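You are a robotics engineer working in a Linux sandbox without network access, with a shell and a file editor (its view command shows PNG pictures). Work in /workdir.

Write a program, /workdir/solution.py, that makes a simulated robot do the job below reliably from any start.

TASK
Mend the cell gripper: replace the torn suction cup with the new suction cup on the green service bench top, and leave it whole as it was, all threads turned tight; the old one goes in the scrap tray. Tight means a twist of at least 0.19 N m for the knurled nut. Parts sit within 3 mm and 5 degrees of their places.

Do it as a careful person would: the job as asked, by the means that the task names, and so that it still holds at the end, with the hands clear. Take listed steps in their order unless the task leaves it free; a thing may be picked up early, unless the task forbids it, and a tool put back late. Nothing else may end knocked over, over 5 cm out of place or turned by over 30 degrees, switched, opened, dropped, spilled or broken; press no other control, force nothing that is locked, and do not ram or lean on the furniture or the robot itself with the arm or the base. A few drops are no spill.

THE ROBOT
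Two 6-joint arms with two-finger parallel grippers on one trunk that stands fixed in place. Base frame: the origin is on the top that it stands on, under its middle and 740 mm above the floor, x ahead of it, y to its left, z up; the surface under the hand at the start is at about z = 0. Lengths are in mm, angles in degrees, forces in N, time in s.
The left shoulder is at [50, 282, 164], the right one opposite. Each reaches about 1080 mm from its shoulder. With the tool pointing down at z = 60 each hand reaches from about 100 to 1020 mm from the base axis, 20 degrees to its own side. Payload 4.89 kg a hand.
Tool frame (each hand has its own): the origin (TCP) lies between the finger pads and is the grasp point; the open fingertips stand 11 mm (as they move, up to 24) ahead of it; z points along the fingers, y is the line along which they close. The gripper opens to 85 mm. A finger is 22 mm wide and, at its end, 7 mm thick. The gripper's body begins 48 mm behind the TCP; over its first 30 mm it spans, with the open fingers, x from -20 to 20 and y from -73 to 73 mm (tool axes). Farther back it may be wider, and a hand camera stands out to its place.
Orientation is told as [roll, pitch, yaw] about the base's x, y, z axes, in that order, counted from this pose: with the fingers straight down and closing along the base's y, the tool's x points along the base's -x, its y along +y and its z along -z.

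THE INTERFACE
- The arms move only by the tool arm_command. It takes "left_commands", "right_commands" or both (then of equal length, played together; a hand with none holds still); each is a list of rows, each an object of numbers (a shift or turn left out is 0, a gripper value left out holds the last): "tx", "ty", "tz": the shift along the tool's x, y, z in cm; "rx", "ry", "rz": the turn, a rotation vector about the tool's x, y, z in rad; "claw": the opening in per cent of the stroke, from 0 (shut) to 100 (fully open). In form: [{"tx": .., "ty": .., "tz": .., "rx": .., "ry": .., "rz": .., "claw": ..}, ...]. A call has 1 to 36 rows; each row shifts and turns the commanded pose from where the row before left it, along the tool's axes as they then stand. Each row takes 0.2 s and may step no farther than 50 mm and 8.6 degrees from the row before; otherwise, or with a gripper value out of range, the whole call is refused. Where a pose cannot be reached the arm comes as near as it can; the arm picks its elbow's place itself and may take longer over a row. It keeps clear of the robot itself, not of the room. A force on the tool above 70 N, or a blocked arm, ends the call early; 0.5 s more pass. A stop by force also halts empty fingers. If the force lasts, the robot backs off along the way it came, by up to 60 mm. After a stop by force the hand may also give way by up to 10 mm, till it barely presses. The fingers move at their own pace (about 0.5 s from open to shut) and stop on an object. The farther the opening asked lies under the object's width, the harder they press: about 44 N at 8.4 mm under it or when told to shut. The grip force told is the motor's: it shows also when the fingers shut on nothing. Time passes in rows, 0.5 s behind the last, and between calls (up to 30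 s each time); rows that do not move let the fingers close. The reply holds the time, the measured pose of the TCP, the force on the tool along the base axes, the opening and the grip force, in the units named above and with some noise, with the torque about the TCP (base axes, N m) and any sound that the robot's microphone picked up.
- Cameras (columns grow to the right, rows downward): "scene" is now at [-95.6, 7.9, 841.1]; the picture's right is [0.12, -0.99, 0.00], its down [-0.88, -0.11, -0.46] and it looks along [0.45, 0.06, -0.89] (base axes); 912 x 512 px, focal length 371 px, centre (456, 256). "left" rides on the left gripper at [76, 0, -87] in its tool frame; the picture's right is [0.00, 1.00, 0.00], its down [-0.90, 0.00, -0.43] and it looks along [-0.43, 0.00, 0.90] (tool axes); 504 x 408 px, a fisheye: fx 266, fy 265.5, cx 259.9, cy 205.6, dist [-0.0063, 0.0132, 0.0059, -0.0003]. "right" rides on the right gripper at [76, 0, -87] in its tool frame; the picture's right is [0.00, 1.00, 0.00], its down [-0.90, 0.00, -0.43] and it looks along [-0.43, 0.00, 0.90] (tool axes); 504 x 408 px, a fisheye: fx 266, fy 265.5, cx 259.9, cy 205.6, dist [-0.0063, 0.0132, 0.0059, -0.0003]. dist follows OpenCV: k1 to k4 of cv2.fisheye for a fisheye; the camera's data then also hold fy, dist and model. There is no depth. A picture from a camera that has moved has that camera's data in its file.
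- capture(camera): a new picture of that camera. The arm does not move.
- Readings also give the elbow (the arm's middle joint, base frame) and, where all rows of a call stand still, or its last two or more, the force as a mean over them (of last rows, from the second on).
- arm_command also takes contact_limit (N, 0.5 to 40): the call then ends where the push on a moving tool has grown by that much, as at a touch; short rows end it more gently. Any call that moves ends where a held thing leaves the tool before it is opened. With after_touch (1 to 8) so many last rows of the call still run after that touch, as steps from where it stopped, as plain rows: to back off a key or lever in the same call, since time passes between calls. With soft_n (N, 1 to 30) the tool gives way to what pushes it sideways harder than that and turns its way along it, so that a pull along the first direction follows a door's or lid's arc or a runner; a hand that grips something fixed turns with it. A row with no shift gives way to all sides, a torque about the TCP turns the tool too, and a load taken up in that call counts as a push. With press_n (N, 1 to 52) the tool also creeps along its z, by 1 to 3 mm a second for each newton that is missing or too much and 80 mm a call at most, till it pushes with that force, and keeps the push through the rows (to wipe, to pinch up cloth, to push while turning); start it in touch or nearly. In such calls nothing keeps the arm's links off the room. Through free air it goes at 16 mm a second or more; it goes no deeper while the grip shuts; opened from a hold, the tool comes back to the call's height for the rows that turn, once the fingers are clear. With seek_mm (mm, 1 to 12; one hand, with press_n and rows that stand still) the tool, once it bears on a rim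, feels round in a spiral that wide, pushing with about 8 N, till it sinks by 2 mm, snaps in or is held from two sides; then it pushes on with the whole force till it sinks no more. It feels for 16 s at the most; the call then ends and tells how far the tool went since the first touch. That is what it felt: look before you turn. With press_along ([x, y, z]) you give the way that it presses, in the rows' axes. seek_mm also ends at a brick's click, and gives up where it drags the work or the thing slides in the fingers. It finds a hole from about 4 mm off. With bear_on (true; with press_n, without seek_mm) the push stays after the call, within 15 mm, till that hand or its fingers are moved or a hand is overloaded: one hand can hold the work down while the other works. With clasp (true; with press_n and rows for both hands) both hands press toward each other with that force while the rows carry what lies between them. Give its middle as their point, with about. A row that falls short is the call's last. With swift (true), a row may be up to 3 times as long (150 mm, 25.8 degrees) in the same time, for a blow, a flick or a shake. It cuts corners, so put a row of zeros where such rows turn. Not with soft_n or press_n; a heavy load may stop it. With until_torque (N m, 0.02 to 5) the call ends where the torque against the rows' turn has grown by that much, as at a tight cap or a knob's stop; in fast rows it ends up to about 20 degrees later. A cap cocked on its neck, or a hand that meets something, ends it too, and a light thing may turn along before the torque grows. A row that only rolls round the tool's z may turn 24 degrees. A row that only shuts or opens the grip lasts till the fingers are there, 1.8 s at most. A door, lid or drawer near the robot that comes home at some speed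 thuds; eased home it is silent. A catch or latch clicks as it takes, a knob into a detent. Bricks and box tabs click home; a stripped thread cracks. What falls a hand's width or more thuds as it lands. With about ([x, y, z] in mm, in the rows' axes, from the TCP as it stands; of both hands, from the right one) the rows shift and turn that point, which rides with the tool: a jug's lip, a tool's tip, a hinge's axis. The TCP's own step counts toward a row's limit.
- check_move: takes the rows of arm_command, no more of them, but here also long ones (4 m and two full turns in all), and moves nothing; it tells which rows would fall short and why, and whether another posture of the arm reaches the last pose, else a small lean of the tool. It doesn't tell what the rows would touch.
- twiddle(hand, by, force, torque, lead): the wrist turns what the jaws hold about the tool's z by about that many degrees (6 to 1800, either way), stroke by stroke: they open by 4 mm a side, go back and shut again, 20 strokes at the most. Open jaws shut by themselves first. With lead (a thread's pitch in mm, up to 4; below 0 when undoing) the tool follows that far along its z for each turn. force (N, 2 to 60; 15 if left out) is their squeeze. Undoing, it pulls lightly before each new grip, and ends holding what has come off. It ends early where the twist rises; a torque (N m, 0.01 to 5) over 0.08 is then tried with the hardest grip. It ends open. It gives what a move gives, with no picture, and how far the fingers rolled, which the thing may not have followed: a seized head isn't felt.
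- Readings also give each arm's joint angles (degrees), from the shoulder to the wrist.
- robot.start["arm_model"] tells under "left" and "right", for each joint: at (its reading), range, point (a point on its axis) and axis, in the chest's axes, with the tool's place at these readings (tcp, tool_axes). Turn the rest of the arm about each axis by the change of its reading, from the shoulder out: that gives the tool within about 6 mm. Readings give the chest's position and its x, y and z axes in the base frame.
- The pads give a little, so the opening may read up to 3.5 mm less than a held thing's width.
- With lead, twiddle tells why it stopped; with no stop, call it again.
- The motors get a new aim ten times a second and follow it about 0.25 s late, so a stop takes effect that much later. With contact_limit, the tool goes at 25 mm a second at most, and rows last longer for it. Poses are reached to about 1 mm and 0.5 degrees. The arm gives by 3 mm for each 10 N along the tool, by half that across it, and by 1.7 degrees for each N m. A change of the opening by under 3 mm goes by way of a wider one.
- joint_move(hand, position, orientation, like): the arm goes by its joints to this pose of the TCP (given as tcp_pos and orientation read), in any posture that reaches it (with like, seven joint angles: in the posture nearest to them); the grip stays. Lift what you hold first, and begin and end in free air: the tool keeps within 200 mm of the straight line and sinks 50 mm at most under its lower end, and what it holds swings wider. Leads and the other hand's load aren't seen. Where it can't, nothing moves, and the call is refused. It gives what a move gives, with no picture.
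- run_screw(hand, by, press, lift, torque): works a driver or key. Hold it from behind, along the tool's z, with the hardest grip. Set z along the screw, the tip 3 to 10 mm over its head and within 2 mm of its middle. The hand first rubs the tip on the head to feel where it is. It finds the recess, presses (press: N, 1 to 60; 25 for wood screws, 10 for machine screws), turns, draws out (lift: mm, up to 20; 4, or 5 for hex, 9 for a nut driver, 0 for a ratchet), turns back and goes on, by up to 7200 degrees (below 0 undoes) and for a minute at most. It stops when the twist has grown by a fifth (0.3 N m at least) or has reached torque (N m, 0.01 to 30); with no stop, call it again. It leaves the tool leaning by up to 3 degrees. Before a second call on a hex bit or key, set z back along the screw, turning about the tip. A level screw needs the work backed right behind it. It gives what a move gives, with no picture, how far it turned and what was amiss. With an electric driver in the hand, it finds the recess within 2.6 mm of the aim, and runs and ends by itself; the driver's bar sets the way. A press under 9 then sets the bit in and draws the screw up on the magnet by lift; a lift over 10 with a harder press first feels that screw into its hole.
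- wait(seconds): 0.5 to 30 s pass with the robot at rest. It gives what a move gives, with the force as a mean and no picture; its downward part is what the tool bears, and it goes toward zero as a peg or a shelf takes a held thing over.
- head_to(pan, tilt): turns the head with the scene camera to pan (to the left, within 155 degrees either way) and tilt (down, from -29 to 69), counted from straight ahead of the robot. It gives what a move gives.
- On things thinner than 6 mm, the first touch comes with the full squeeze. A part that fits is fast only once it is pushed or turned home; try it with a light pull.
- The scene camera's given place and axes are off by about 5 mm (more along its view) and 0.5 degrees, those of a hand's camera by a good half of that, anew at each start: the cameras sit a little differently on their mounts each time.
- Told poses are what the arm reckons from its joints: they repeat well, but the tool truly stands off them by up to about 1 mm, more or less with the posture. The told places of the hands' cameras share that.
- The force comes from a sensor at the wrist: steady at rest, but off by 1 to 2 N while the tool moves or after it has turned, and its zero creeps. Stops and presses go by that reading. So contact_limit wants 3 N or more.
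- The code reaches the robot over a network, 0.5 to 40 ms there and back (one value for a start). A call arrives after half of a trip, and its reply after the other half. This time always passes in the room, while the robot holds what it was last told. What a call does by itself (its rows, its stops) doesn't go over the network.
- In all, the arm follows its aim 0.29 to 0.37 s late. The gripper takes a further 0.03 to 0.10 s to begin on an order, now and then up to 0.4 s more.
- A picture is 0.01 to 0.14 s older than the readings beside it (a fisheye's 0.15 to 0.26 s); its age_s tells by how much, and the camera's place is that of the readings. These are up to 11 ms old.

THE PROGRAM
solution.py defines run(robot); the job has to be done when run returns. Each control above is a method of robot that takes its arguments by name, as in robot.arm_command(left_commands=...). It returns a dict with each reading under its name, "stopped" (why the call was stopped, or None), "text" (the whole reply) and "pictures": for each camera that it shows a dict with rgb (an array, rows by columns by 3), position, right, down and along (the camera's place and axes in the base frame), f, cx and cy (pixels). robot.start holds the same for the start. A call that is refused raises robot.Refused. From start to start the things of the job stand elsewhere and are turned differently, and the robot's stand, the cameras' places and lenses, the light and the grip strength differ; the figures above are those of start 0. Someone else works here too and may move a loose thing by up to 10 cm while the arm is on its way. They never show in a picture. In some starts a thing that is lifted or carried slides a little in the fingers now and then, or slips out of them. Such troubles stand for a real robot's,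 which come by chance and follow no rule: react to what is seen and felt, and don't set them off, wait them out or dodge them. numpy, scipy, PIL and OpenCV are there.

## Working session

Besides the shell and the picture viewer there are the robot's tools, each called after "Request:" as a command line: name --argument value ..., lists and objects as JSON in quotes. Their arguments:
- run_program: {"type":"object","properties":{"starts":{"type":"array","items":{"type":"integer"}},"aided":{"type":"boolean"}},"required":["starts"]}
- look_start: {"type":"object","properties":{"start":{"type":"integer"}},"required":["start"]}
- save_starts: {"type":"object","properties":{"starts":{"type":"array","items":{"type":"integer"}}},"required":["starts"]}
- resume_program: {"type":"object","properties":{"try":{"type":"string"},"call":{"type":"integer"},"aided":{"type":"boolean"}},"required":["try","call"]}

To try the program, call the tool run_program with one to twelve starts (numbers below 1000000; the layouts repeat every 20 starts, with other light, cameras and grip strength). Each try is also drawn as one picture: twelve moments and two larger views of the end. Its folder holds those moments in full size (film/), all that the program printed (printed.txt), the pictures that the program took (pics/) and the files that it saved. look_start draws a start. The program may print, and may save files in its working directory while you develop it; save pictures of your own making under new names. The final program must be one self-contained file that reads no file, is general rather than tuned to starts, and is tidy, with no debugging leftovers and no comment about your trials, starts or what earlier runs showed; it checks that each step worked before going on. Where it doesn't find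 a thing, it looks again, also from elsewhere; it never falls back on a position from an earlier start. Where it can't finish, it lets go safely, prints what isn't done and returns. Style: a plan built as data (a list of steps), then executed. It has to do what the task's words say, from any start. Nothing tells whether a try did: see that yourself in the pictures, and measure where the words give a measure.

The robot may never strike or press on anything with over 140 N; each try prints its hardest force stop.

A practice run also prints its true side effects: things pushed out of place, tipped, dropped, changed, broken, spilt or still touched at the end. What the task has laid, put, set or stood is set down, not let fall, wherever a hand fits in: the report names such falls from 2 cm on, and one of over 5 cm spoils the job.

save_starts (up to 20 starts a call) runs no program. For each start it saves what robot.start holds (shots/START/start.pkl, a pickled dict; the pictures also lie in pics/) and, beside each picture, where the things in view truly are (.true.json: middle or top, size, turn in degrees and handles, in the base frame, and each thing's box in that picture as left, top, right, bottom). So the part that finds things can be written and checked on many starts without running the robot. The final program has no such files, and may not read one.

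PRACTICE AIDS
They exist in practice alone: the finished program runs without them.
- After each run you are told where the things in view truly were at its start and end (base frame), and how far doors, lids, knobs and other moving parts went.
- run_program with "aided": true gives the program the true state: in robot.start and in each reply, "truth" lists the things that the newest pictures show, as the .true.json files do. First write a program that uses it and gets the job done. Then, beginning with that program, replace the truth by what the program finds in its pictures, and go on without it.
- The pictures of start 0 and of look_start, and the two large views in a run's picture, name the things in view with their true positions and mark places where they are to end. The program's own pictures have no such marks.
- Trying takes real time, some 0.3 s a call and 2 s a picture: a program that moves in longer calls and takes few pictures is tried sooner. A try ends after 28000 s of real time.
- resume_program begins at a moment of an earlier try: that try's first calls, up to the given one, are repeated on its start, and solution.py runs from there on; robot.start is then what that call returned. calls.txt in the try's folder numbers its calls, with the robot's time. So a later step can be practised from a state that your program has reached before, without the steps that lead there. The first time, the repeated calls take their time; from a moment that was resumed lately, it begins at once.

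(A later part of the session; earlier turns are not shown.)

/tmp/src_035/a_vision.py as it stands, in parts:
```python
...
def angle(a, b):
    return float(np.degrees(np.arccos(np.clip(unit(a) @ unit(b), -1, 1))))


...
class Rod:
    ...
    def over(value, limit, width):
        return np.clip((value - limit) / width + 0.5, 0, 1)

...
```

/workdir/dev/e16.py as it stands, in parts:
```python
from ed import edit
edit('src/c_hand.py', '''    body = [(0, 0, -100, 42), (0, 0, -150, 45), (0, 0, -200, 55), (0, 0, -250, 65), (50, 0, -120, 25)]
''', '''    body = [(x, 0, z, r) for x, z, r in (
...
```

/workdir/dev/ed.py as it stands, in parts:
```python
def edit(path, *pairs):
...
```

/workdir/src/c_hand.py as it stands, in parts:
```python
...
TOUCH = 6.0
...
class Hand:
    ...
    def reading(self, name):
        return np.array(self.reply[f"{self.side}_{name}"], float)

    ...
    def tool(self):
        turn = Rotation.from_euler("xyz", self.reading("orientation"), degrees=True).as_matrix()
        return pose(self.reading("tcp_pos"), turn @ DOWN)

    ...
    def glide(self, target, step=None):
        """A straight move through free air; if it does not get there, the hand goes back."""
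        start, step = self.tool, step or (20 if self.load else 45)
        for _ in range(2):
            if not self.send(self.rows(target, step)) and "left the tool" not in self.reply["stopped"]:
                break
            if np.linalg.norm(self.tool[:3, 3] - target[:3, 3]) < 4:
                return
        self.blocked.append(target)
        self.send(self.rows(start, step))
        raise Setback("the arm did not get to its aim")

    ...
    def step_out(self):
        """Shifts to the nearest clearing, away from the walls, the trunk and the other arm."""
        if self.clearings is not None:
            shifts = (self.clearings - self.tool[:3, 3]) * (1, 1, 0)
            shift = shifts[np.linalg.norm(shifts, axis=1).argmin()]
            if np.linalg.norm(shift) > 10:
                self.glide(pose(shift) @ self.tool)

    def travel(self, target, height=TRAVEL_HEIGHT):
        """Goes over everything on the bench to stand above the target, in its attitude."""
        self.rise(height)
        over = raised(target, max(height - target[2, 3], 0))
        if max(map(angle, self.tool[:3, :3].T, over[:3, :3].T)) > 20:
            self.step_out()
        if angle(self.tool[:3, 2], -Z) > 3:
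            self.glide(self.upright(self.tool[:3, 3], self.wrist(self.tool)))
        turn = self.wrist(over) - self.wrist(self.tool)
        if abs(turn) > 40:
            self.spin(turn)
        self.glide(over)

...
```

```bash
cd /workdir; sed -n 380,745p src/d_job.py
```

```text
            spots += [(pose(places[k], turn), costs[k]) for k in np.argsort(costs) if room[k] > 20]
        if not spots:
            raise Setback("the bench has no free spot")
        spins = range(0, 360, 20 if part.round else 180)
        spots = sorted(spots, key=lambda spot: spot[1])[:24 if self.square else None]
        return zip(*[(frame @ pose(turn=spin * Z), cost) for frame, cost in spots for spin in spins])

    def stand_aside(self, part):
        """Stands the held part on a bare spot of the bench, or else lays it there to be gripped better."""
        frames, costs = map(np.array, self.free_spots(part))
        if is_upside_down(part) and not part.round:
            self.swing_down(part, frames, costs)
            return
        attitude = pose()
        if not self.standable:
            on_its_side = leaning(max(90 - angle(self.grip[:3, 2], -Z), -STEEPEST)) @ self.grip
            attitude = part.grounded(on_its_side if is_upside_down(part) else part.frame)
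            tool, width, _ = min(grasps(replace(part, frame=attitude), True), key=lambda option: option[2])
            costs = costs - np.maximum(self.merits(frames @ tool, width + JAW_ROOM, part), -20)
        if not self.square:
            as_it_hangs = part.grounded(leaning(0) @ self.grip)
            frames, costs = np.vstack([frames @ attitude, frames @ as_it_hangs]), np.append(costs, costs + 40)
        frame = self.carry(part, frames, costs)
        self.hand.sink(raised(frame @ inverse(self.grip), 25))
        self.check_grip(part)
        self.lower(frame)
        if self.height_over(frame) > 12:
            self.bench.mark(part.points(frame))
            raise Setback(f"something is in the way of the {part.name}")
        self.release(part, frame)

    def swing_down(self, plate, frames, costs):
        """Turns the held plate face up: sets it on its far end, then lets it pivot in the fingers as they come down."""
        hand, hold = self.hand, inverse(self.grip)
        pivot = moved(hold, plate.pad_depth * Z)
        side = -np.sign(pivot[0])
        hinge = pose(side * PLATE_END * X)
        slopes = np.arange(angle(self.grip[:3, 2], -Z) - STEEPEST, 8.5, -1)
        swings = [hinge @ pose(turn=side * slope * Y) @ inverse(hinge) for slope in slopes]
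        tools = [pose(moved(swing, pivot) - moved(swings[0], pivot)) @ swings[0] @ hold for swing in swings]
        tools = [tool for tool in tools if lowest_point(tool, plate.width) > 2]
        frame = frames[self.best(frames @ tools[-1], plate.width + JAW_ROOM, plate, costs)]
        hand.travel(frame @ tools[0], FAR)
        hand.come_down(raised(frame @ tools[0], 12))
        hand.feel(raised(frame @ tools[0], -3))
        for tool in reversed(tools[:0:-11]):
            hand.feel(raised(frame @ tool, -2), 4, limit=25)
        self.release(plate, frame)

    def nudge(self, part, place, shift):
        """Brings the shut fingertips down at the place and pushes the part by moving them on."""
        hand = self.hand
        tools = [upright(place + fingertip(0) * Z, heading(shift) + turn) for turn in (-90, 90)]
        tool = tools[self.best(tools, 0, part)]
        hand.jaws(0)
        hand.travel(tool)
        hand.come_down(tool)
        hand.feel(pose(shift) @ tool, 2)
        hand.feel(pose(-5 * unit(shift)) @ hand.tool)
        self.locate(part)

    def lay_open(self, part):
        """Tips the plate off its long edge, or slides the tray a little away from a part that lies against it."""
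        tray = self.parts["tray"]
        to_tray = distance_to([(tray.frame, tray.shape)], part.points(part.frame)).min()
        if not part.round and abs(part.frame[2, 1]) > 0.64:
            way = unit(part.frame[:3, 2] * (1, 1, 0))
            self.nudge(part, moved(part.frame, part.height * Z) + 14 * way + 7 * Z, -28 * way)
        elif tilt(part.frame) > 25 and -3 < to_tray < 12:
            side = moved(inverse(tray.frame), part.place)[:2] / TRAY_HALF
            axis = np.abs(side).argmax()
            way = -np.sign(side[axis]) * tray.frame[:3, axis]
            self.nudge(tray, tray.place + (TRAY_HALF[axis] - 20) * way + 15 * Z, 32 * way)
            self.locate(part)

    # ------------------------------------------------------------ the nut

    def straddle_nut(self, wrist):
        """Brings the open fingers round the nut on its stud, with the wrist at this angle."""
        hand, nut = self.hand, self.parts["nut"]
        risen = THREAD_PITCH * np.clip(self.undone / 360, 0, THREAD_TURNS)
        height = NUT_SEAT + risen + nut.hold + nut.pad_depth
        tool = hand.upright(moved(self.frame, height * Z), wrist)
        if abs(hand.gap - nut.width - JAW_ROOM) > 3:
            hand.jaws(nut.width + JAW_ROOM)
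        if np.linalg.norm((hand.tool - tool)[:2, 3]) > 5:
            hand.travel(tool)
        hand.spin(wrist - hand.wrist(hand.tool))
        if hand.tool[2, 3] > height + 5:
            hand.come_down(raised(tool, 3))
        hand.glide(tool)

    def turn_nut(self, degrees, step):
        before = self.hand.wrist(self.hand.tool)
        self.hand.spin(degrees, THREAD_PITCH * degrees / 360, step)
        self.undone += self.hand.wrist(self.hand.tool) - before

    def twist_gauge(self):
        """A function that gives the twist on the tool less the sensor's zero, which changes as the wrist turns."""
        hand, wrists, zeros = self.hand, np.linspace(-STROKE / 2, STROKE / 2, 8), []
        for wrist in wrists:
            self.straddle_nut(wrist)
            zeros.append(hand.twist)
        return lambda: hand.twist - np.interp(hand.wrist(hand.tool), wrists, zeros)

    def tightening_stroke(self, gauge):
        """Turns the nut on, slowly once it is snug, and gives the greatest twist that it took."""
        nut = self.parts["nut"]
        self.straddle_nut(STROKE / 2)
        zero, greatest, left = gauge(), 0.0, STROKE
        self.hand.close_on(nut, nut.width)
        while left > 0 and greatest < TIGHT_AIM:
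            turn = min(left, 35 if greatest < 0.09 else 4)
            self.turn_nut(-turn, 18)
            greatest = max(greatest, gauge() - zero)
            left = min(left, 60 if greatest > TIGHT else STROKE) - turn
        self.hand.let_go()
        return greatest - max(gauge() - zero, 0)

    # ------------------------------------------------------------ the steps of the plan

    def clear_idle_hand(self):
        hand = self.idle_hand
        hand.glide(upright(hand.base * (1, 1, 0) + (400, 140, 590), 0))

    def overviews(self):
        """Views of the whole bench, from one place after another."""
        yield View(self.robot.start["pictures"]["scene"])
        for pan in (0, 30, -30):
            self.robot.head_to(pan=pan, tilt=60)
            yield View(self.robot.capture(camera="scene")["pictures"]["scene"])
        for y in (200, 0, -150):
            self.hand.travel(upright((420, y, FAR), 0))
            yield self.hand.look()

    def find_cell_gripper(self):
        """Finds the red plate from afar, then fits the whole cell gripper from above."""
        shape = cell_gripper_shape()
        for overview in self.overviews():
            for ray, size in sorted(overview.blobs("red"), key=lambda blob: -blob[1]):
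                far = (PLATE_SEAT + 8 - overview.camera[2, 3]) / ray[2]
                place = (overview.camera[:3, 3] + far * ray) * (1, 1, 0)
                if not (1200 < size * far ** 2 < 8000 and 280 < np.linalg.norm((place - self.hand.base)[:2]) < 900):
                    continue
                self.hand.travel(upright(place + 50 * X + FAR * Z, 0))
                view = self.hand.look()
                fits = [fit(shape, pose(place, yaw * Z), [view], (15, 15, 0, 0, 0, 15), reaches=(14, 8, 4, 2))
                        for yaw in range(0, 180, 15)]
                frame, agreed = max(fits, key=lambda entry: entry[1])
                if agreed > 0.35:
                    self.frame, self.survey = frame, [overview, view]
                    return
        raise Setback("the cell gripper is nowhere to be seen")

    def measure_cell_gripper(self):
        """Fits the cell gripper's pose and the camera's seat on the hand to views from four sides."""
        hand, views = self.hand, [self.survey[1]]
        hand.jaws(OPEN)
        for wrist in (135, 45, -45, -135):
            tool = hand.upright(moved(self.frame, NEAR * Z), wrist) @ pose(-30 * X)
            hand.travel(tool)
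            hand.glide(tool)
            views.append(hand.look())
        frame, agreed = fit(cell_gripper_shape(), self.frame, views, (10, 10, 0, 0, 0, 5),
                            reaches=(16, 12, 8, 4, 2), mount_slack=(3, 3, 3, 0.5, 0.5, 0.5))

        def share(colour, points):
            return np.mean([likeness(view.colours(moved(frame, points)), colour) for view in views])

        tubes = np.array([(x, -y, 57) for x in SOCKETS for y in (40, 44, 48)])
        if share("brass", tubes) < share("brass", tubes * (1, -1, 1)):
            frame = frame @ pose(turn=180 * Z)
        lips = {x: [(x, 0, CUP_SEAT + 51) + 3 * bearing(way) for way in range(0, 360, 45)] for x in SOCKETS}
        torn = min(SOCKETS, key=lambda x: share("blue", lips[x]))
        frame, agreed = fit(cell_gripper_shape(torn), frame, views, (3, 3, 0, 0, 0, 2),
                            reaches=(3, 2, 2), mount_slack=(2, 2, 2, 0.4, 0.4, 0.4))
        if agreed < AGREED or share("blue", lips[torn]) > 0.4:
            raise Setback("the views do not show a cell gripper with a torn cup")
        hand.mount = inverse(views[0].told) @ views[0].camera
        self.frame, self.sound_cups = frame, [x for x in SOCKETS if x != torn]
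        self.survey += views[1:]
        hand.screens = [(frame, [BLOCK])]
        seats = {"nut": (0, 0, NUT_SEAT), "plate": (0, 0, PLATE_SEAT),
                 "torn cup": (torn, 0, CUP_SEAT), "new cup": (torn, 0, CUP_SEAT)}
        for name, seat in seats.items():
            part = self.parts[name]
            part.seat = frame @ pose(seat)
            if name != "new cup":
                part.frame, part.seated = part.seat, True

    def map_bench(self):
        """Finds the tray, the new cup and the bare parts of the bench."""
        known = [(self.frame, BODY + TUBES)]
        self.chart(self.survey, known)
        views = self.look_pair(self.frame[:3, 3], FAR, (-15, 0, 15))
        for part in (self.parts["tray"], self.parts["new cup"]):
            part.frame = self.spot(part, views)
            if part.frame is None:
                self.locate(part)
            known.append((part.frame, part.shape))
        self.chart(self.survey + views, known)

    def unscrew(self, name):
        """Turns the nut back till a light pull lifts it off the stud."""
        hand, nut = self.hand, self.parts[name]
        free_at = 360 * THREAD_TURNS + 45
        while nut.seated:
            if self.undone > 2 * free_at:
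                raise Setback("the nut does not come off")
            stroke = float(np.clip(free_at - self.undone, 60, STROKE))
            self.straddle_nut(-stroke / 2)
            hand.close_on(nut, nut.width)
            self.turn_nut(stroke, 8 if self.undone < 100 else 23)
            if self.undone < free_at - 10:
                continue
            before = hand.tool
            if hand.feel(raised(before, 5), 1) and hand.feel(raised(before, nut.entry + 9), 2, limit=10):
                self.grip = inverse(before) @ raised(nut.seat, THREAD_PITCH * THREAD_TURNS)
                hand.load, nut.seated, self.square, self.standable = nut, False, True, True
            else:
                hand.glide(before, 2)

    def set_aside(self, name):
        """Takes a part off to the bench; one that has got there by slipping may stay where it is."""
        part = self.parts[name]
        if self.hand.load is not part:
            if not part.seated:
                self.locate(part)
                if part.points(part.frame)[:, 2].max() < TRAY_RIM:
                    return
            self.pick(part)
        self.stand_aside(part)

    def tray_holds_cup(self):
        """Whether a cup's brass shows inside the tray."""
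        tray = self.parts["tray"]
        views = self.locate(tray)
        floor = np.stack(np.meshgrid(*(np.arange(-half, half) for half in TRAY_HALF - 5), [18.0]), -1).reshape(-1, 3)
        floor = moved(tray.frame, floor)
        for view in views:
            view.screens.append((self.frame, TUBES))
        return max((view.sees(floor) & (likeness(view.colours(floor), "brass") > 0.5)).sum() for view in views) > 15

    def scrap(self, name):
        part, tray = self.parts[name], self.parts["tray"]
        if self.hand.load is part or part.seated:
            self.locate(tray)
        elif self.tray_holds_cup():
            part.frame = None
            return
        if self.hand.load is not part:
            self.pick(part, to_stand=False)
        as_it_lay = part.grounded(part.frame)
        frames, costs = zip(*[(tray.frame @ pose((x, y, TRAY_FLOOR), spin * Z) @ as_it_lay, np.hypot(x, y) / 20)
                              for x in (-24, 0, 24) for y in (-12, 0, 12) for spin in range(0, 360, 20)])
        frame = self.carry(part, frames, np.array(costs))
        self.hand.come_down(raised(frame @ inverse(self.grip), TRAY_RIM + 25))
        if fit(tray.shape, tray.frame, [self.hand.look()], (3, 3, 0, 0, 0, 3), within=tray.within)[1] < 0.45:
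            raise Setback("the tray is no longer where it was seen")
        self.lower(frame)
        if self.height_over(frame) > 12:
            raise Setback("the torn cup did not reach the tray's floor")
        self.release(part, frame)
        if not self.tray_holds_cup():
            raise Setback("the torn cup is not to be seen in the tray")

    def seat(self, name, over=0.0):
        """Puts a part back in its place, or so far over it as it can sink by itself."""
        hand, part = self.hand, self.parts[name]
        self.take(part)
        spins = np.arange(0, 360, 10) - heading(inverse(self.grip)[:3, 0]) if part.round else (0, 180)
        frames = [raised(part.seat, over) @ pose(turn=spin * Z) for spin in spins]
        frame = self.carry(part, frames, 0.0 if part.round else (0, 20))
        hand.sink(raised(frame @ inverse(self.grip), part.entry + 22))
        self.check_grip(part)
        self.lower(frame, part.entry)
        sunk = min(0.4 * part.entry, 7)
        if self.height_over(frame) > sunk:
            hand.send([{"tz": 0.0}] * 3, press_n=8, seek_mm=3)
        if self.height_over(frame) > sunk:
            self.square = False
            raise Setback(f"the {name} does not sink into its place")
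        self.release(part, frame)
        self.confirm(part, frame, self.look_at_seats())

    def start_nut(self, name):
        self.seat(name, THREAD_PITCH * THREAD_TURNS)
        self.undone = 360 * THREAD_TURNS

    def tighten(self, name):
        """Runs the nut down and turns it tight; one that binds early or never is taken off for a fresh start."""
        nut = self.parts[name]
        if not nut.seated:
            self.start_nut(name)
        gauge = self.twist_gauge()
        while self.undone > -720 and self.tightening_stroke(gauge) < 1.25 * TIGHT:
            pass
        if not -720 < self.undone < 540:
            self.undone = max(self.undone, 0)
            self.unscrew(name)
            self.square = False
            raise Setback("the nut does not run down its thread")
        nut.frame = nut.seat

    def inspect(self, *names):
        """Checks the parts from the top down, as each hides some of the next."""
        views = self.look_at_seats()
        for part in map(self.parts.get, names):
            self.confirm(part, part.seat, views)
            for view in views:
                view.screens.append((part.seat, part.shape))

    def withdraw(self):
        """Sets down or lets go what the hand may hold, and draws it clear."""
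        hand = self.hand
        if hand.load:
            with contextlib.suppress(Setback):
                self.stand_aside(hand.load)
        if hand.load:
            hand.feel(raised(hand.tool, -hand.tool[2, 3]))
        hand.let_go()
        hand.rise()
        hand.step_out()
        hand.rise(FAR)


PLAN = [
    ("raise the idle hand out of the way", Job.clear_idle_hand),
    ("find the cell gripper", Job.find_cell_gripper),
    ("measure the cell gripper", Job.measure_cell_gripper),
    ("find the scrap tray and the new cup", Job.map_bench),
    ("undo the knurled nut", Job.unscrew, "nut"),
    ("set the nut aside", Job.set_aside, "nut"),
    ("set the retaining plate aside", Job.set_aside, "plate"),
    ("put the torn cup in the scrap tray", Job.scrap, "torn cup"),
    ("seat the new cup", Job.seat, "new cup"),
    ("put the retaining plate back", Job.seat, "plate"),
    ("set the nut on its stud", Job.start_nut, "nut"),
    ("turn the nut tight", Job.tighten, "nut"),
    ("check the finished work", Job.inspect, "nut", "plate", "new cup"),
    ("draw the hand clear", Job.withdraw),
]
ATTEMPTS = 10


def attempt(job, title, action, *arguments):
    """Carries out one step of the plan, anew after each setback; tells whether it worked."""
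    for _ in range(ATTEMPTS):
        try:
            action(job, *arguments)
            return True
        except (Setback, job.robot.Refused) as setback:
            print(f"{title}: {setback}")
    return False


def run(robot):
    job = Job(robot)
    for number, step in enumerate(PLAN):
        if not attempt(job, *step):
            attempt(job, *PLAN[-1])
            print("Not done:", "; ".join(title for title, *_ in PLAN[number:-1] or [step]))
            return
    print("The cell gripper is mended.")
```

```bash
cd /workdir; cat src/a_vision.py src/b_parts.py; cat dev/hook.py
```

```text
"""Mends the cell gripper: swaps its torn suction cup for the new one and turns the nut tight again."""

import contextlib
import itertools
from dataclasses import dataclass, replace

import cv2
import numpy as np
from scipy import ndimage
from scipy.optimize import least_squares
from scipy.spatial.transform import Rotation

# ---------------------------------------------------------------- geometry (mm, degrees)

X, Y, Z = np.eye(3)


def pose(place=(0, 0, 0), turn=(0, 0, 0)):
    """A 4x4 frame from a place and a rotation vector or matrix."""
    frame = np.eye(4)
    frame[:3, :3] = turn if np.ndim(turn) == 2 else Rotation.from_rotvec(turn, degrees=True).as_matrix()
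    frame[:3, 3] = place
    return frame


def inverse(frame):
    return pose(-frame[:3, :3].T @ frame[:3, 3], frame[:3, :3].T)


def moved(frame, points):
    return np.asarray(points, float) @ frame[:3, :3].T + frame[:3, 3]


def raised(frame, height):
    return pose(height * Z) @ frame


def unit(vectors):
    return vectors / (np.linalg.norm(vectors, axis=-1, keepdims=True) + 1e-12)


def angle(a, b):
    return float(np.degrees(np.arccos(np.clip(unit(a) @ unit(b), -1, 1))))


def heading(vector):
    return float(np.degrees(np.arctan2(vector[1], vector[0])))


def bearing(degrees):
    return np.array([np.cos(np.radians(degrees)), np.sin(np.radians(degrees)), 0.0])


class Box:
    """A coloured box in its part's frame."""

    def __init__(self, colour, xs, ys, zs):
        self.colour = colour
        self.low, self.high = np.array([xs, ys, zs], float).T

    def hit(self, eye, rays):
        """How far each ray runs before it meets the solid."""
        rays = np.where(np.abs(rays) < 1e-9, 1e-9, rays)
        a, b = (self.low - eye) / rays, (self.high - eye) / rays
        enter, leave = np.minimum(a, b).max(-1), np.maximum(a, b).min(-1)
        return np.where((enter < leave) & (enter > 0), enter, np.inf)

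    def distance(self, points):
        beyond = np.maximum(self.low - points, points - self.high)
        return np.linalg.norm(np.maximum(beyond, 0), axis=-1) + np.minimum(beyond.max(-1), 0)

    def edges(self, eye):
        """Points on the solid's edges, and the way the edges run there."""
        points, tangents = [], []
        for axis in range(3):
            i, j = (axis + 1) % 3, (axis + 2) % 3
            count = int(np.clip((self.high - self.low)[axis] / 2.5, 1, 24))
            along = np.linspace(self.low[axis], self.high[axis], count + 2)[1:-1]
            for a in (self.low, self.high):
                for b in (self.low, self.high):
                    line = np.empty((count, 3))
                    line[:, axis], line[:, i], line[:, j] = along, a[i], b[j]
                    points.append(line)
                    tangents.append(np.tile(np.eye(3)[axis], (count, 1)))
        return np.vstack(points), np.vstack(tangents)


class Rod:
    """A coloured cylinder along its part's z."""

    def __init__(self, colour, radius, zs, x=0.0):
        self.colour, self.radius, self.zs, self.centre = colour, radius, np.array(zs, float), x * X

    def hit(self, eye, rays):
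        eye = eye - self.centre
        rays = np.where(np.abs(rays) < 1e-9, 1e-9, rays)
        a, b = (rays[:, :2] ** 2).sum(1), rays[:, :2] @ eye[:2]
        root = np.sqrt(np.maximum(b * b - a * (eye[:2] @ eye[:2] - self.radius ** 2), 0))
        caps = (self.zs[:, None] - eye[2]) / rays[:, 2]
        enter, leave = np.maximum((-b - root) / a, caps.min(0)), np.minimum((-b + root) / a, caps.max(0))
        return np.where((enter < leave) & (enter > 0), enter, np.inf)

    def distance(self, points):
        side = np.linalg.norm((points - self.centre)[..., :2], axis=-1) - self.radius
        end = np.maximum(self.zs[0] - points[..., 2], points[..., 2] - self.zs[1])
        return np.hypot(np.maximum(side, 0), np.maximum(end, 0)) + np.minimum(np.maximum(side, end), 0)

    def edges(self, eye):
        spokes = np.array([bearing(a) for a in range(5, 360, 10)])
        points = [self.centre + self.radius * spokes + z * Z for z in self.zs]
        tangents = [np.cross(Z, spokes)] * 2
        toward = eye - self.centre
        reach = np.linalg.norm(toward[:2])
        if reach > 2 * self.radius:
            heights = np.linspace(*self.zs, int(np.ptp(self.zs) / 2.5) + 2)[1:-1, None]
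            for side in (-1, 1):
                spoke = bearing(heading(toward) + side * np.degrees(np.arccos(self.radius / reach)))
                points.append(self.centre + self.radius * spoke + heights * Z)
                tangents.append(np.tile(Z, (len(heights), 1)))
        return np.vstack(points), np.vstack(tangents)


# ---------------------------------------------------------------- pictures

GAMMA = 1.75
BENCH_COLOUR = np.array([125, 165, 140], np.float32)
HUES = {  # hue from, hue to, least saturation
    "red": (-18, 11, 0.42), "orange": (12, 30, 0.58), "brown": (11, 33, 0.42),
    "brass": (29, 85, 0.42), "green": (115, 170, 0.13), "blue": (200, 245, 0.42),
}


def likeness(colours, name):
    """How well white-balanced colours match a named one, from 0 to 1."""
    r, g, b = np.moveaxis(colours, -1, 0)
    top = np.maximum(np.maximum(r, g), b)
    saturation = (top - np.minimum(np.minimum(r, g), b)) / (top + 8)

    def over(value, limit, width):
        return np.clip((value - limit) / width + 0.5, 0, 1)

    if name == "steel":
        return over(0.14, saturation, 0.1) * over(0.1, (2 * g - r - b) / (2 * top + 8), 0.1) * over(top, 70, 30)
    first, last, least = HUES[name]
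    hue = (np.degrees(np.arctan2(3 ** 0.5 * (g - b), 2 * r - g - b)) + 60) % 360 - 60
    return over(hue, first, 6) * over(last, hue, 6) * over(saturation, least, least / 2) * over(top, 20, 12)


class View:
    """A picture, balanced on the bench's green, with the camera's pose."""

    def __init__(self, picture, mount=np.eye(4), tool=None, screens=()):
        image = picture["rgb"].astype(np.float32)
        r, g, b = np.moveaxis(image, -1, 0)
        bench = (g > 50) & (2 * g > 1.12 * (r + b)) & (g > 0.9 * b) & (g > r) & (g < 1.7 * b)
        self.image = image * BENCH_COLOUR / np.median(image[bench], axis=0) if bench.mean() > 0.02 else image
        self.picture, self.tool, self.screens = picture, tool, screens
        self.middle = np.array([picture["cx"], picture["cy"]])
        self.focal = np.array([picture["f"], picture.get("fy", picture["f"])])
        axes = np.array([picture["right"], picture["down"], picture["along"]], float).T
        self.told = pose(picture["position"], Rotation.from_matrix(axes).as_matrix())
        self.camera = self.told @ mount

    def spread(self, theta):
        """How many focal lengths from the picture's centre a ray at this angle lands."""
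        if "dist" not in self.picture:
            return np.tan(np.minimum(theta, 1.5))
        return theta * (1 + sum(k * theta ** (2 * n + 2) for n, k in enumerate(self.picture["dist"])))

    def pixels(self, rays):
        """Columns and rows of points given in the camera's frame."""
        off_axis = np.hypot(rays[..., 0], rays[..., 1])[..., None] + 1e-9
        spread = self.spread(np.arctan2(off_axis, rays[..., 2:]))
        return np.moveaxis(self.middle + self.focal * spread * rays[..., :2] / off_axis, -1, 0)

    def ray(self, pixel):
        offset = (pixel - self.middle) / self.focal
        thetas = np.linspace(0, 1.4, 200)
        theta = np.interp(np.linalg.norm(offset), self.spread(thetas), thetas)
        return self.camera[:3, :3] @ np.append(unit(offset) * np.sin(theta), np.cos(theta))

    def blobs(self, colour):
        """The ray to each patch of a colour, and the solid angle that the patch fills."""
        mask = likeness(cv2.GaussianBlur(self.image, (0, 0), 0.7), colour) > 0.5
        mask = cv2.morphologyEx(mask.astype(np.uint8), cv2.MORPH_OPEN, np.ones((3, 3), np.uint8))
        _, _, stats, centres = cv2.connectedComponentsWithStats(mask)
        return [(self.ray(centre), area / self.focal.prod())
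                for centre, area in zip(centres[1:], stats[1:, cv2.CC_STAT_AREA]) if area >= 20]

    def sample(self, rays):
        columns, rows = self.pixels(rays)
        return np.stack([ndimage.map_coordinates(self.image[..., k], [rows, columns], order=1)
                         for k in range(3)], axis=-1)

    def colours(self, points):
        return self.sample(moved(inverse(self.camera), points))

    def sees(self, points):
        """Which points lie inside the picture and behind none of the screens, the (frame, solids) known to be there."""
        rays = moved(inverse(self.camera), points)
        columns, rows = self.pixels(rays)
        height, width = self.image.shape[:2]
        seen = (columns > 6) & (columns < width - 7) & (rows > 6) & (rows < height - 7) & (unit(rays)[..., 2] > 0.5)
        for frame, solids in self.screens:
            eye = moved(inverse(frame), self.camera[:3, 3])
            rays = moved(inverse(frame), points) - eye
            for solid in solids:
                seen &= solid.hit(eye, rays) > 1
        return seen


def first_hit(shape, eye, rays):
    """The colour and distance of the nearest solid along each ray."""
    depths = np.array([solid.hit(eye, rays) for solid in shape])
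    names = np.array([solid.colour for solid in shape])[depths.argmin(0)]
    return np.where(np.isfinite(depths.min(0)), names, "air"), depths.min(0)


def outline(shape, frame, view):
    """Visible points on the colour borders of a shape, with tangents, outward steps of one pixel and colours."""
    eye = moved(inverse(frame), view.camera[:3, 3])
    solids = [solid for solid in shape if solid.colour != "plain"]
    edges = [solid.edges(eye) for solid in solids]
    points, tangents = (np.vstack(column) for column in zip(*edges))
    names = np.repeat([solid.colour for solid in solids], [len(edge[0]) for edge in edges])
    rays = points - eye
    steps = unit(np.cross(tangents, rays)) * np.linalg.norm(rays, axis=1, keepdims=True) / view.picture["f"]
    (ahead, depth_ahead), (behind, depth_behind) = (first_hit(shape, eye, rays + s * steps) for s in (0.3, -0.3))
    steps[ahead == names] *= -1
    keep = ((ahead == names) != (behind == names)) & (np.minimum(depth_ahead, depth_behind) > 0.97)
    keep &= first_hit(shape, eye, rays - 2.0 * steps)[0] == names
    keep &= first_hit(shape, eye, rays + 2.0 * steps)[0] != names
    keep &= view.sees(moved(frame, points + 2 * steps)) & view.sees(moved(frame, points - 2 * steps))
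    return points[keep], tangents[keep], steps[keep], names[keep]


def match(shape, frame, view, reach):
    """Looks up to reach pixels across the outline for the real border.

    Gives the matched model points, the planes through the camera that their borders lie in,
    and the number of points looked at.
    """
    points, tangents, steps, names = outline(shape, frame, view)
    into_camera = inverse(view.camera) @ frame
    offsets = np.arange(-reach - 3, reach + 3.1, 0.5)
    strips = view.sample(moved(into_camera, points[:, None] + offsets[:, None] * steps[:, None]))
    inside = np.zeros(strips.shape[:2])
    for name in set(names):
        inside[names == name] = likeness(strips[names == name], name)
    drop = ndimage.correlate1d(inside, np.array([1, 1, 1, 1, 1, 0, -1, -1, -1, -1, -1]) / 5, axis=1)[:, 6:-6]
    best = (drop * (1 - 0.3 * (offsets[6:-6] / reach) ** 2)).argmax(1)
    rows = np.arange(len(points))
    found = drop[rows, best] > 0.45
    shift = offsets[best + 6]
    window = np.linspace(-2.5, 2.5, 11)
    for _ in range(2):
        across = points[:, None] + (shift[:, None] + window)[..., None] * steps[:, None]
        strips = view.sample(moved(into_camera, across)) ** GAMMA
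        inner, outer = strips[:, :2].mean(1), strips[:, -2:].mean(1)
        contrast = inner - outer
        share = np.einsum("nkc,nc->nk", strips - outer[:, None], contrast) / ((contrast ** 2).sum(1)[:, None] + 1e-6)
        shift = shift + (np.clip(share, -0.2, 1.2).mean(1) - 0.5) * 5.5
    borders = moved(into_camera, points + shift[:, None] * steps)
    planes = unit(np.cross(tangents @ into_camera[:3, :3].T, borders))
    planes *= np.sign((planes * (steps @ into_camera[:3, :3].T)).sum(1))[:, None]
    return points[found], planes[found], len(points)


def misses(matches, frame, views, cameras):
    """By how many pixels each matched model point misses its border."""
    return np.concatenate([(unit(moved(inverse(camera) @ frame, points)) * planes).sum(1) * view.picture["f"]
                           for (points, planes, _), view, camera in zip(matches, views, cameras)])


def fit(shape, guess, views, slack, axes=np.eye(3), reaches=(8, 4, 2, 2), within=1.0, mount_slack=None):
    """Fits a shape's outline to the views.

    slack holds how far the guess may be off along and about the three axes. With mount_slack the
    camera's seat on the hand is fitted too. Gives the pose, and the share of the outline that
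    agrees to within so many pixels.
    """
    if not views:
        return guess, 0.0
    slack = np.concatenate([slack, mount_slack or np.zeros(6)])
    free = slack > 0
    pivot = pose(guess[:3, 3], axes)
    seats = [view.camera for view in views]

    def state(values):
        change = np.zeros(12)
        change[free] = values * slack[free]
        seat = pose(change[6:9], change[9:])
        return pivot @ pose(change[:3], change[3:6]) @ inverse(pivot) @ guess, [camera @ seat for camera in seats]

    def residuals(values):
        frame, cameras = state(values)
        miss = misses(matches, frame, views, cameras)
        return np.concatenate([np.sign(miss) * scale * np.sqrt(np.log1p((miss / scale) ** 2)), values])

    values, frame = np.zeros(free.sum()), guess
    for reach in reaches:
        matches = [match(shape, frame, view, reach) for view in views]
        scale = reach / 4
        values = least_squares(residuals, values, max_nfev=12).x
        frame, cameras = state(values)
        for view, camera in zip(views, cameras):
            view.camera = camera
    agree = (np.abs(misses(matches, frame, views, cameras)) < within).sum()
    return frame, agree / sum(max(count, 12 * min(len(views), 2)) for _, _, count in matches)


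def sightings(views, colour, area):
    """Places where both views see a patch of this colour and of about this area."""
    eyes = [view.camera[:3, 3] for view in views]
    first, second = (view.blobs(colour) for view in views)
    for ray_a, size_a in first:
        for ray_b, size_b in second:
            far_a, far_b = np.linalg.lstsq(np.c_[ray_a, -ray_b], eyes[1] - eyes[0], rcond=None)[0]
            a, b = eyes[0] + far_a * ray_a, eyes[1] + far_b * ray_b
            sizes = np.array([size_a * far_a ** 2, size_b * far_b ** 2]) / area
            if (np.linalg.norm(a - b) < 3 + area ** 0.5 / 10 and -40 < a[2] < 150
                    and sizes.min() > 0.3 and sizes.max() < 2.2):
                yield (a + b) / 2


# ---------------------------------------------------------------- the cell gripper and its parts
# The cell gripper's frame: origin on the bench under the stud, x along the row of cups, air tubes toward -y.

SOCKETS = (-58.6, -38.2, 38.2, 58.6)
CUP_SEAT, PLATE_SEAT, NUT_SEAT = 64.0, 88.0, 108.0
PLATE_END, BOSS, STUD_TOP = 75.0, 28.0, 124.0
THREAD_PITCH, THREAD_TURNS = 1.0, 6.0
TIGHT, TIGHT_AIM = 0.19, 0.3
TRAY_HALF, TRAY_FLOOR, TRAY_RIM = np.array([65.0, 50.0]), 4.0, 35.0


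def cup_shape(colour, x=0.0, z=0.0):
    return [Rod("brass", 5.9, (z + 0.3, z + 19), x), Rod("brass", 9.1, (z + 19, z + 24), x),
            Rod("brass", 5.9, (z + 24, z + 35.6), x), Rod(colour, 6.45, (z + 35.6, z + 52), x)]


def plate_shape(z=0.0):
    return [Box("red", (-PLATE_END, PLATE_END), (-16, 16), (z, z + 6.2)),
            Box("red", (-BOSS / 2, BOSS / 2), (-16, 16), (z + 6, z + 19.7))]


def nut_shape(z=0.0):
    """Only the two faces of the nut's rim count as steel: its side mirrors whatever is around."""
    return [Rod("plain", 7, (z, z + 5)), Rod("steel", 12.5, (z + 5, z + 5.2)), Rod("plain", 13, (z + 6, z + 14)),
            Rod("steel", 12.5, (z + 14.8, z + 15)), Rod("plain", 3, (z + 14, z + 15.1))]


def cell_gripper_shape(torn_socket=None):
    cups = [cup_shape("plain" if x == torn_socket else "blue", x, CUP_SEAT)[-1] for x in SOCKETS]
    holes = [Rod("plain", 7.5, (PLATE_SEAT, PLATE_SEAT + 6.3), x) for x in SOCKETS]
    return plate_shape(PLATE_SEAT) + nut_shape(NUT_SEAT) + cups + holes


BLOCK = Box("plain", (-75, 75), (-20, 20), (46, 82))
TUBES = [Box("plain", (-62, 62), (-57, -20), (15, 63)), Box("plain", (-58, 58), (-65, -57), (20, 60)),
         Box("plain", (-53, 53), (-72, -65), (20, 57)), Box("plain", (-46, 46), (-81, -72), (25, 52))]
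BODY = [Box("plain", (-70, 70), (-50, 50), (0, 8)), Rod("plain", 32, (0, 50)), BLOCK, Rod("plain", 3, (82, STUD_TOP))]
TRAY_SHAPE = [Box("orange", (-63.7, 63.7), (-48.7, 48.7), (0, TRAY_RIM))]
TRAY_WALLS = [Box("plain", xs, ys, (0, TRAY_RIM)) for xs, ys in (
    ((-65, -61), (-50, 50)), ((61, 65), (-50, 50)), ((-65, 65), (-50, -46)), ((-65, 65), (46, 50)))]


@dataclass(eq=False)
class Part:
    name: str
    shape: list
    patches: dict             # by which it is found: for each colour, the height over its foot and the area
    rests: tuple              # turns about its x in which it may lie
    round: bool = True
    width: float = 0.0        # between the fingers
    hold: float = 0.0         # the height at which it is gripped
    past: float = 7.0         # how far the fingertips go past that
    entry: float = 0.0        # how far it is guided on the way to its seat
    within: float = 1.0       # how many pixels its outline may be off the shape's
    seat: np.ndarray = None
    frame: np.ndarray = None  # where it was last seen or left
    seated: bool = False
    missed: bool = False      # whether the last glance failed to show it

    @property
    def place(self):
        return moved(self.frame, self.hold * Z)

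    @property
    def height(self):
        return self.points(pose())[:, 2].max()

    @property
    def pad_depth(self):
        """How far ahead of the TCP the fingers bear on it."""
        return fingertip(self.width) - self.past

    def points(self, frame):
        return moved(frame, np.vstack([solid.edges(np.zeros(3))[0][::3] for solid in self.shape]))

    def grounded(self, frame):
        """The pose with this attitude in which the part rests on z = 0, over the origin."""
        points = self.points(frame)
        return pose(-np.append(points[:, :2].mean(0), points[:, 2].min())) @ frame

    def attitudes(self, rest):
        yaws = [0] if self.round and rest % 180 == 0 else range(0, 360 if rest % 180 else 180, 10)
        return [pose(turn=yaw * Z) @ pose(turn=rest * X) for yaw in yaws]


def make_parts():
    cup = dict(rests=(0, 50, 90), width=13, hold=44, past=15, entry=19)
    parts = [
        Part("nut", nut_shape(), {"steel": (15, 480)}, (0, 40, 90, 180), width=26, hold=10, entry=11),
        Part("plate", plate_shape(), {"red": (8, 4200)}, (0, 90, 180), round=False, width=32, hold=13, entry=37),
        Part("torn cup", cup_shape("brown"), {"brown": (44, 220), "brass": (19, 330)}, within=1.8, **cup),
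        Part("new cup", cup_shape("blue"), {"blue": (45, 190)}, **cup),
        Part("tray", TRAY_SHAPE, {"orange": (28, 13500)}, (0,), round=False, within=2.5),
    ]
    return {part.name: part for part in parts}


# ======================= DEV HOOK (not part of the final program)
import pickle, functools, traceback, time as _time
np.set_printoptions(suppress=True, precision=1, linewidth=250)
_L = open('log.txt', 'w'); _S = dict(n=0, job=None, depth=0, t=0, truth=None)
def log(*a): print('%6.1f' % _S['t'], ' ' * _S['depth'], *a, file=_L, flush=True)
def _fmt(x):
    if isinstance(x, Part): return x.name
    if isinstance(x, np.ndarray) and x.shape == (4, 4): return '<%s tilt %.1f yaw %.1f>' % (x[:3, 3], tilt(x), heading(x[:3, 0]))
    if isinstance(x, (tuple, list)): return '(' + ','.join(map(_fmt, x)) + ')' if len(x) < 7 and not any(isinstance(y, (Box, Rod, View, dict)) for y in x) else '[%d]' % len(x)
    if isinstance(x, (float, np.floating)): return '%.3g' % x
    return str(x)[:30] if not isinstance(x, (Job, View)) and np.size(x) < 4 else '.'
def _wrap(f):
    @functools.wraps(f)
    def g(*a, **k):
        log('>', f.__name__, *map(_fmt, a)); _S['depth'] += 1
        try: r = f(*a, **k)
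        except Exception as e: log('!!', f.__name__, repr(e)); raise
        finally: _S['depth'] -= 1
        if r is not None: log('<', f.__name__, _fmt(r))
        if f.__name__ in ('pick', 'check_grip'): log('  GRIP', _fmt(_S['job'].grip))
        return r
    return g
for _n in 'look_pair spot locate pick check_grip carry lower height_over release stand_aside swing_down nudge draw_out tightening_stroke'.split():
    if hasattr(Job, _n): setattr(Job, _n, _wrap(getattr(Job, _n)))
def _saving(f, n):
    @functools.wraps(f)
    def g(j, *a):
        rs = j.robot; j.robot = j.hand.robot = j.idle_hand.robot = None
        import copy, io
        class P(pickle.Pickler):
            def reducer_override(s, o):
                return (eval, ('__import__("builtins")._G[%r]' % o.__name__,)) if isinstance(o, type) and o in (Job, Hand, Part, Box, Rod, View, Bench) else NotImplemented
        if n > 3: j.survey = []
        if n > 3: P(open('job%d.pkl' % _S['calls'], 'wb')).dump((n, j))
        j.robot = j.hand.robot = j.idle_hand.robot = rs; log('SAVED', _S['calls'], f.__name__, *a)
        return f(j, *a)
    return g
import builtins; builtins._G = globals(); _S['calls'] = 0
PLAN = [(t, _saving(_wrap(f), n), *a) for n, (t, f, *a) in enumerate(PLAN)]
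_fit = fit
def fit(shape, guess, views, slack, *a, **k):
    r = _fit(shape, guess, views, slack, *a, **k); log('fit', len(views), _fmt(slack), _fmt(r)); return r
OLD_EDGE = 25
_init = Job.__init__
def _i(s, r):
    _S['job'] = s
    if 'RESUMES' not in globals(): return _init(s, r)
    RESUME = RESUMES[min(RESUMES, key=lambda t: abs(t - r.start['time']))]
    import base64, zlib
    n, j = pickle.loads(zlib.decompress(base64.b64decode(RESUME[1]))); s.__dict__ = j.__dict__; _S['calls'] = RESUME[0]; del PLAN[:n]
    s.robot = s.hand.robot = s.idle_hand.robot = r
    s.hand.reply = s.idle_hand.reply = r.wait(seconds=0.5)
    if 'patch' in globals(): patch(s)
    s.hand.blocked = []; s.idle_hand.blocked = []; s.hand.link_length = 100.
    s.hand.clearings = np.vstack([GRID[s.room(GRID + FAR * Z) > TURNING_ROOM], s.frame[:3, 3]])
    if not hasattr(s, 'standable'): s.standable = True; s.bench.to_edge = s.bench.to_edge - OLD_EDGE
    for name, new in make_parts().items():
        for k, v in new.__dict__.items():
            if k not in ('seat', 'frame', 'seated'): setattr(s.parts[name], k, v)
Job.__init__ = _i
class _Count:
    def __init__(s, r): s.r = r; s.start = r.start
    def __getattr__(s, name): _S['calls'] += 1; return getattr(s.r, name)
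class _Robot:
    def __init__(s, r): s.r = r; s.start = r.start; s.Refused = r.Refused
    def __getattr__(s, name):
        def call(**k):
            if 'inject' in globals(): inject(_Count(s.r), name, k)
            _S['calls'] += 1
            l = getattr(s.r, name)(**k); _S['t'] = l.get('time', _S['t']); j = _S['job']
            if name == 'capture':
                h = j.hand if k['camera'] != 'right' else j.idle_hand; p = dict(l['pictures'][k['camera']]); _S['n'] += 1; _S['truth'] = l.get('truth')
                p.update(tcp=h.tool[:3, 3], rpy=h.reading('orientation'), gap=h.gap, truth=l.get('truth'), mount=h.mount, frame=j.frame, grip=j.grip)
                pickle.dump(p, open('v%03d.pkl' % _S['n'], 'wb'))
                T = [o for o in l.get('truth') or [] if 'centre' in o and o['name'][:4] in ('suct','torn','reta','knur','scra') and not (o['name'] == 'suction cup' and j.frame is not None and any(np.linalg.norm(moved(j.frame, (x, 0, 90)) - o['centre']) < 4 for x in j.sound_cups))]
                log('PIC v%03d' % _S['n'], '; '.join('%s %s t%s y%s' % (o['name'][:4], [int(c) for c in o['centre']], o['tilt'], o['yaw']) for o in T))
            else:
                sd = 'right' if 'right_commands' in k or k.get('hand') == 'right' else 'left'
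                extra = [x for x in l['text'].split('\n') if not x.startswith(('time', 'left_', 'right_', 'chest', 'head', 'right joints', 'left joints', 'stops so'))]
                log(' ', name[:4], sd[0], len(k.get(sd + '_commands', [])), {a: b for a, b in k.items() if 'comm' not in a} or '', *[l.get(sd + '_' + q) for q in ('tcp_pos', 'orientation', 'force', 'ft_torque', 'finger_gap', 'gripper_force')], extra or '')
            return l
        return call
_run = run
def run(robot):
    t = _time.process_time()
    try: _run(_Robot(robot))
    except Exception: log(traceback.format_exc()); print(traceback.format_exc()[-600:])
    log('END cpu', _time.process_time() - t)
```

```bash
cd /workdir; cat dev/ed.py; python3 - <<'E'
import sys; sys.path.insert(0,'dev')
from ed import edit
edit('src/c_hand.py',
'''        if max(map(angle, self.tool[:3, :3].T, over[:3, :3].T)) > 20:
            self.step_out()
        if angle(self.tool[:3, 2], -Z) > 3:
''','''        leans = angle(self.tool[:3, 2], -Z) > 3
        if leans or max(map(angle, self.tool[:3, :3].T, over[:3, :3].T)) > 20:
            self.step_out()
        if leans:
''',
'''            if np.linalg.norm(self.tool[:3, 3] - target[:3, 3]) < 4:
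                return
        self.blocked''','''            if np.linalg.norm(self.tool[:3, 3] - target[:3, 3]) < 4:
                return
            if np.linalg.norm(self.reading("force")) > 2 * TOUCH:
                break
        self.blocked''')
E
ls runs | tail -20; grep -n "SAVED" runs/036_start306/log.txt; cat dev/rs.sh; cat dev/rep.py
```

```text
def edit(path, *pairs):
    s = open('/workdir/' + path).read()
    for a, b in zip(pairs[::2], pairs[1::2]):
        if isinstance(a, tuple):
            i = s.index(a[0]); j = s.index(a[1], i) if a[1] else len(s); s = s[:i] + b + s[j:]
        else:
            assert s.count(a) == 1, (s.count(a), a)
            s = s.replace(a, b)
    open('/workdir/' + path, 'w').write(s)
034_start232
034_start234
034_start235
034_start236
035_start207
036_start300
036_start301
036_start302
036_start303
036_start304
036_start305
036_start306
036_start307
036_start312
036_start315
036_start316
036_start318
037_start306
038_start315
039_start316
1:   0.0  SAVED 0 clear_idle_hand
4:   1.7  SAVED 1 find_cell_gripper
21:   4.6  SAVED 4 measure_cell_gripper
49:  26.3  SAVED 28 map_bench
90:  35.3  SAVED 37 unscrew nut
138: 129.1  SAVED 83 set_aside nut
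148: 136.6  SAVED 89 set_aside nut
183: 143.2  SAVED 97 set_aside plate
204: 166.7  SAVED 112 set_aside plate
247: 184.2  SAVED 129 scrap torn cup
314: 232.2  SAVED 167 seat new cup
368: 265.6  SAVED 193 seat new cup
454: 318.6  SAVED 235 seat plate
499: 350.9  SAVED 256 seat plate
637: 464.5  SAVED 330 start_nut nut
711: 512.2  SAVED 369 tighten nut
857: 662.5  SAVED 497 inspect nut plate new cup
873: 670.1  SAVED 506 withdraw
#!/bin/bash
# rs.sh run:call[:jobrun:jobcall] ...  : build for resume_program ; extra dev files in $EXTRA
cd /workdir; python3 - "$@" > /tmp/resume.py <<'PY'
import base64,zlib,sys
R={}
for a in sys.argv[1:]:
    a=a.split(':'); run,call=a[:2]; jr,jc=a[2:] or a
    t=[float(l.split()[1]) for l in open(f'runs/{run}/calls.txt') if l.split()[0]==call][0]
    R[t]=(int(call),base64.b64encode(zlib.compress(open(f'runs/{jr}/job{jc}.pkl','rb').read())))
print('RESUMES = %r' % R)
PY
dev/mk.sh /tmp/resume.py $EXTRA
import sys,re,glob
# compact report of runs: rep.py 012
for d in sorted(glob.glob(f'/workdir/runs/{sys.argv[1]}_*'),key=lambda s:int(s.split('start')[1])):
    L=open(d+'/log.txt').read().split('\n'); o=[]; tw=[]; step=''
    for i,l in enumerate(L):
        w=l.split()
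        if len(w)<3: continue
        if '< tightening_stroke' in l: tw.append(w[-1])
        if 'heard' in l: o.append(w[0]+' '+re.search("heard: [^']*",l).group(0))
        if 'leant' in l: o.append(w[0]+' LEANT')
        if 'seek_mm' in l: o.append(w[0]+' seek')
        if '< height_over' in l and abs(float(w[-1]))>1: o.append('h'+str(round(float(w[-1]),1)))
        if '!!' in l and '!!' not in L[i-1]: o.append(w[0]+' !!'+l.split('!!')[1][:70])
        if 'END' in l: o.append('END '+w[0])
        if 'short' in l and 'arm_' in l: o.append(w[0]+' SHORT')
    print(d.split('/')[-1],*o,'tw',*tw[6:],'pics',sum('PIC' in l for l in L))
```

```bash
cd /workdir; cat runs/034_*/log.txt | grep -E "^ *[0-9.]+ +arm_ l" | python3 -c "
import sys,re
import numpy as np
F=[]
for l in sys.stdin:
    m=re.findall(r'\[(-?[\d.]+), (-?[\d.]+), (-?[\d.]+)\]',l)
    if len(m)>=4 and float(m[0][2])>185: F.append(np.linalg.norm(list(map(float,m[2]))))
F=np.array(F);print(len(F),np.percentile(F,[50,90,99,100]))
"
```

```text
1033 [ 1.18321596  5.64304811 16.34509049 19.88592467]
```

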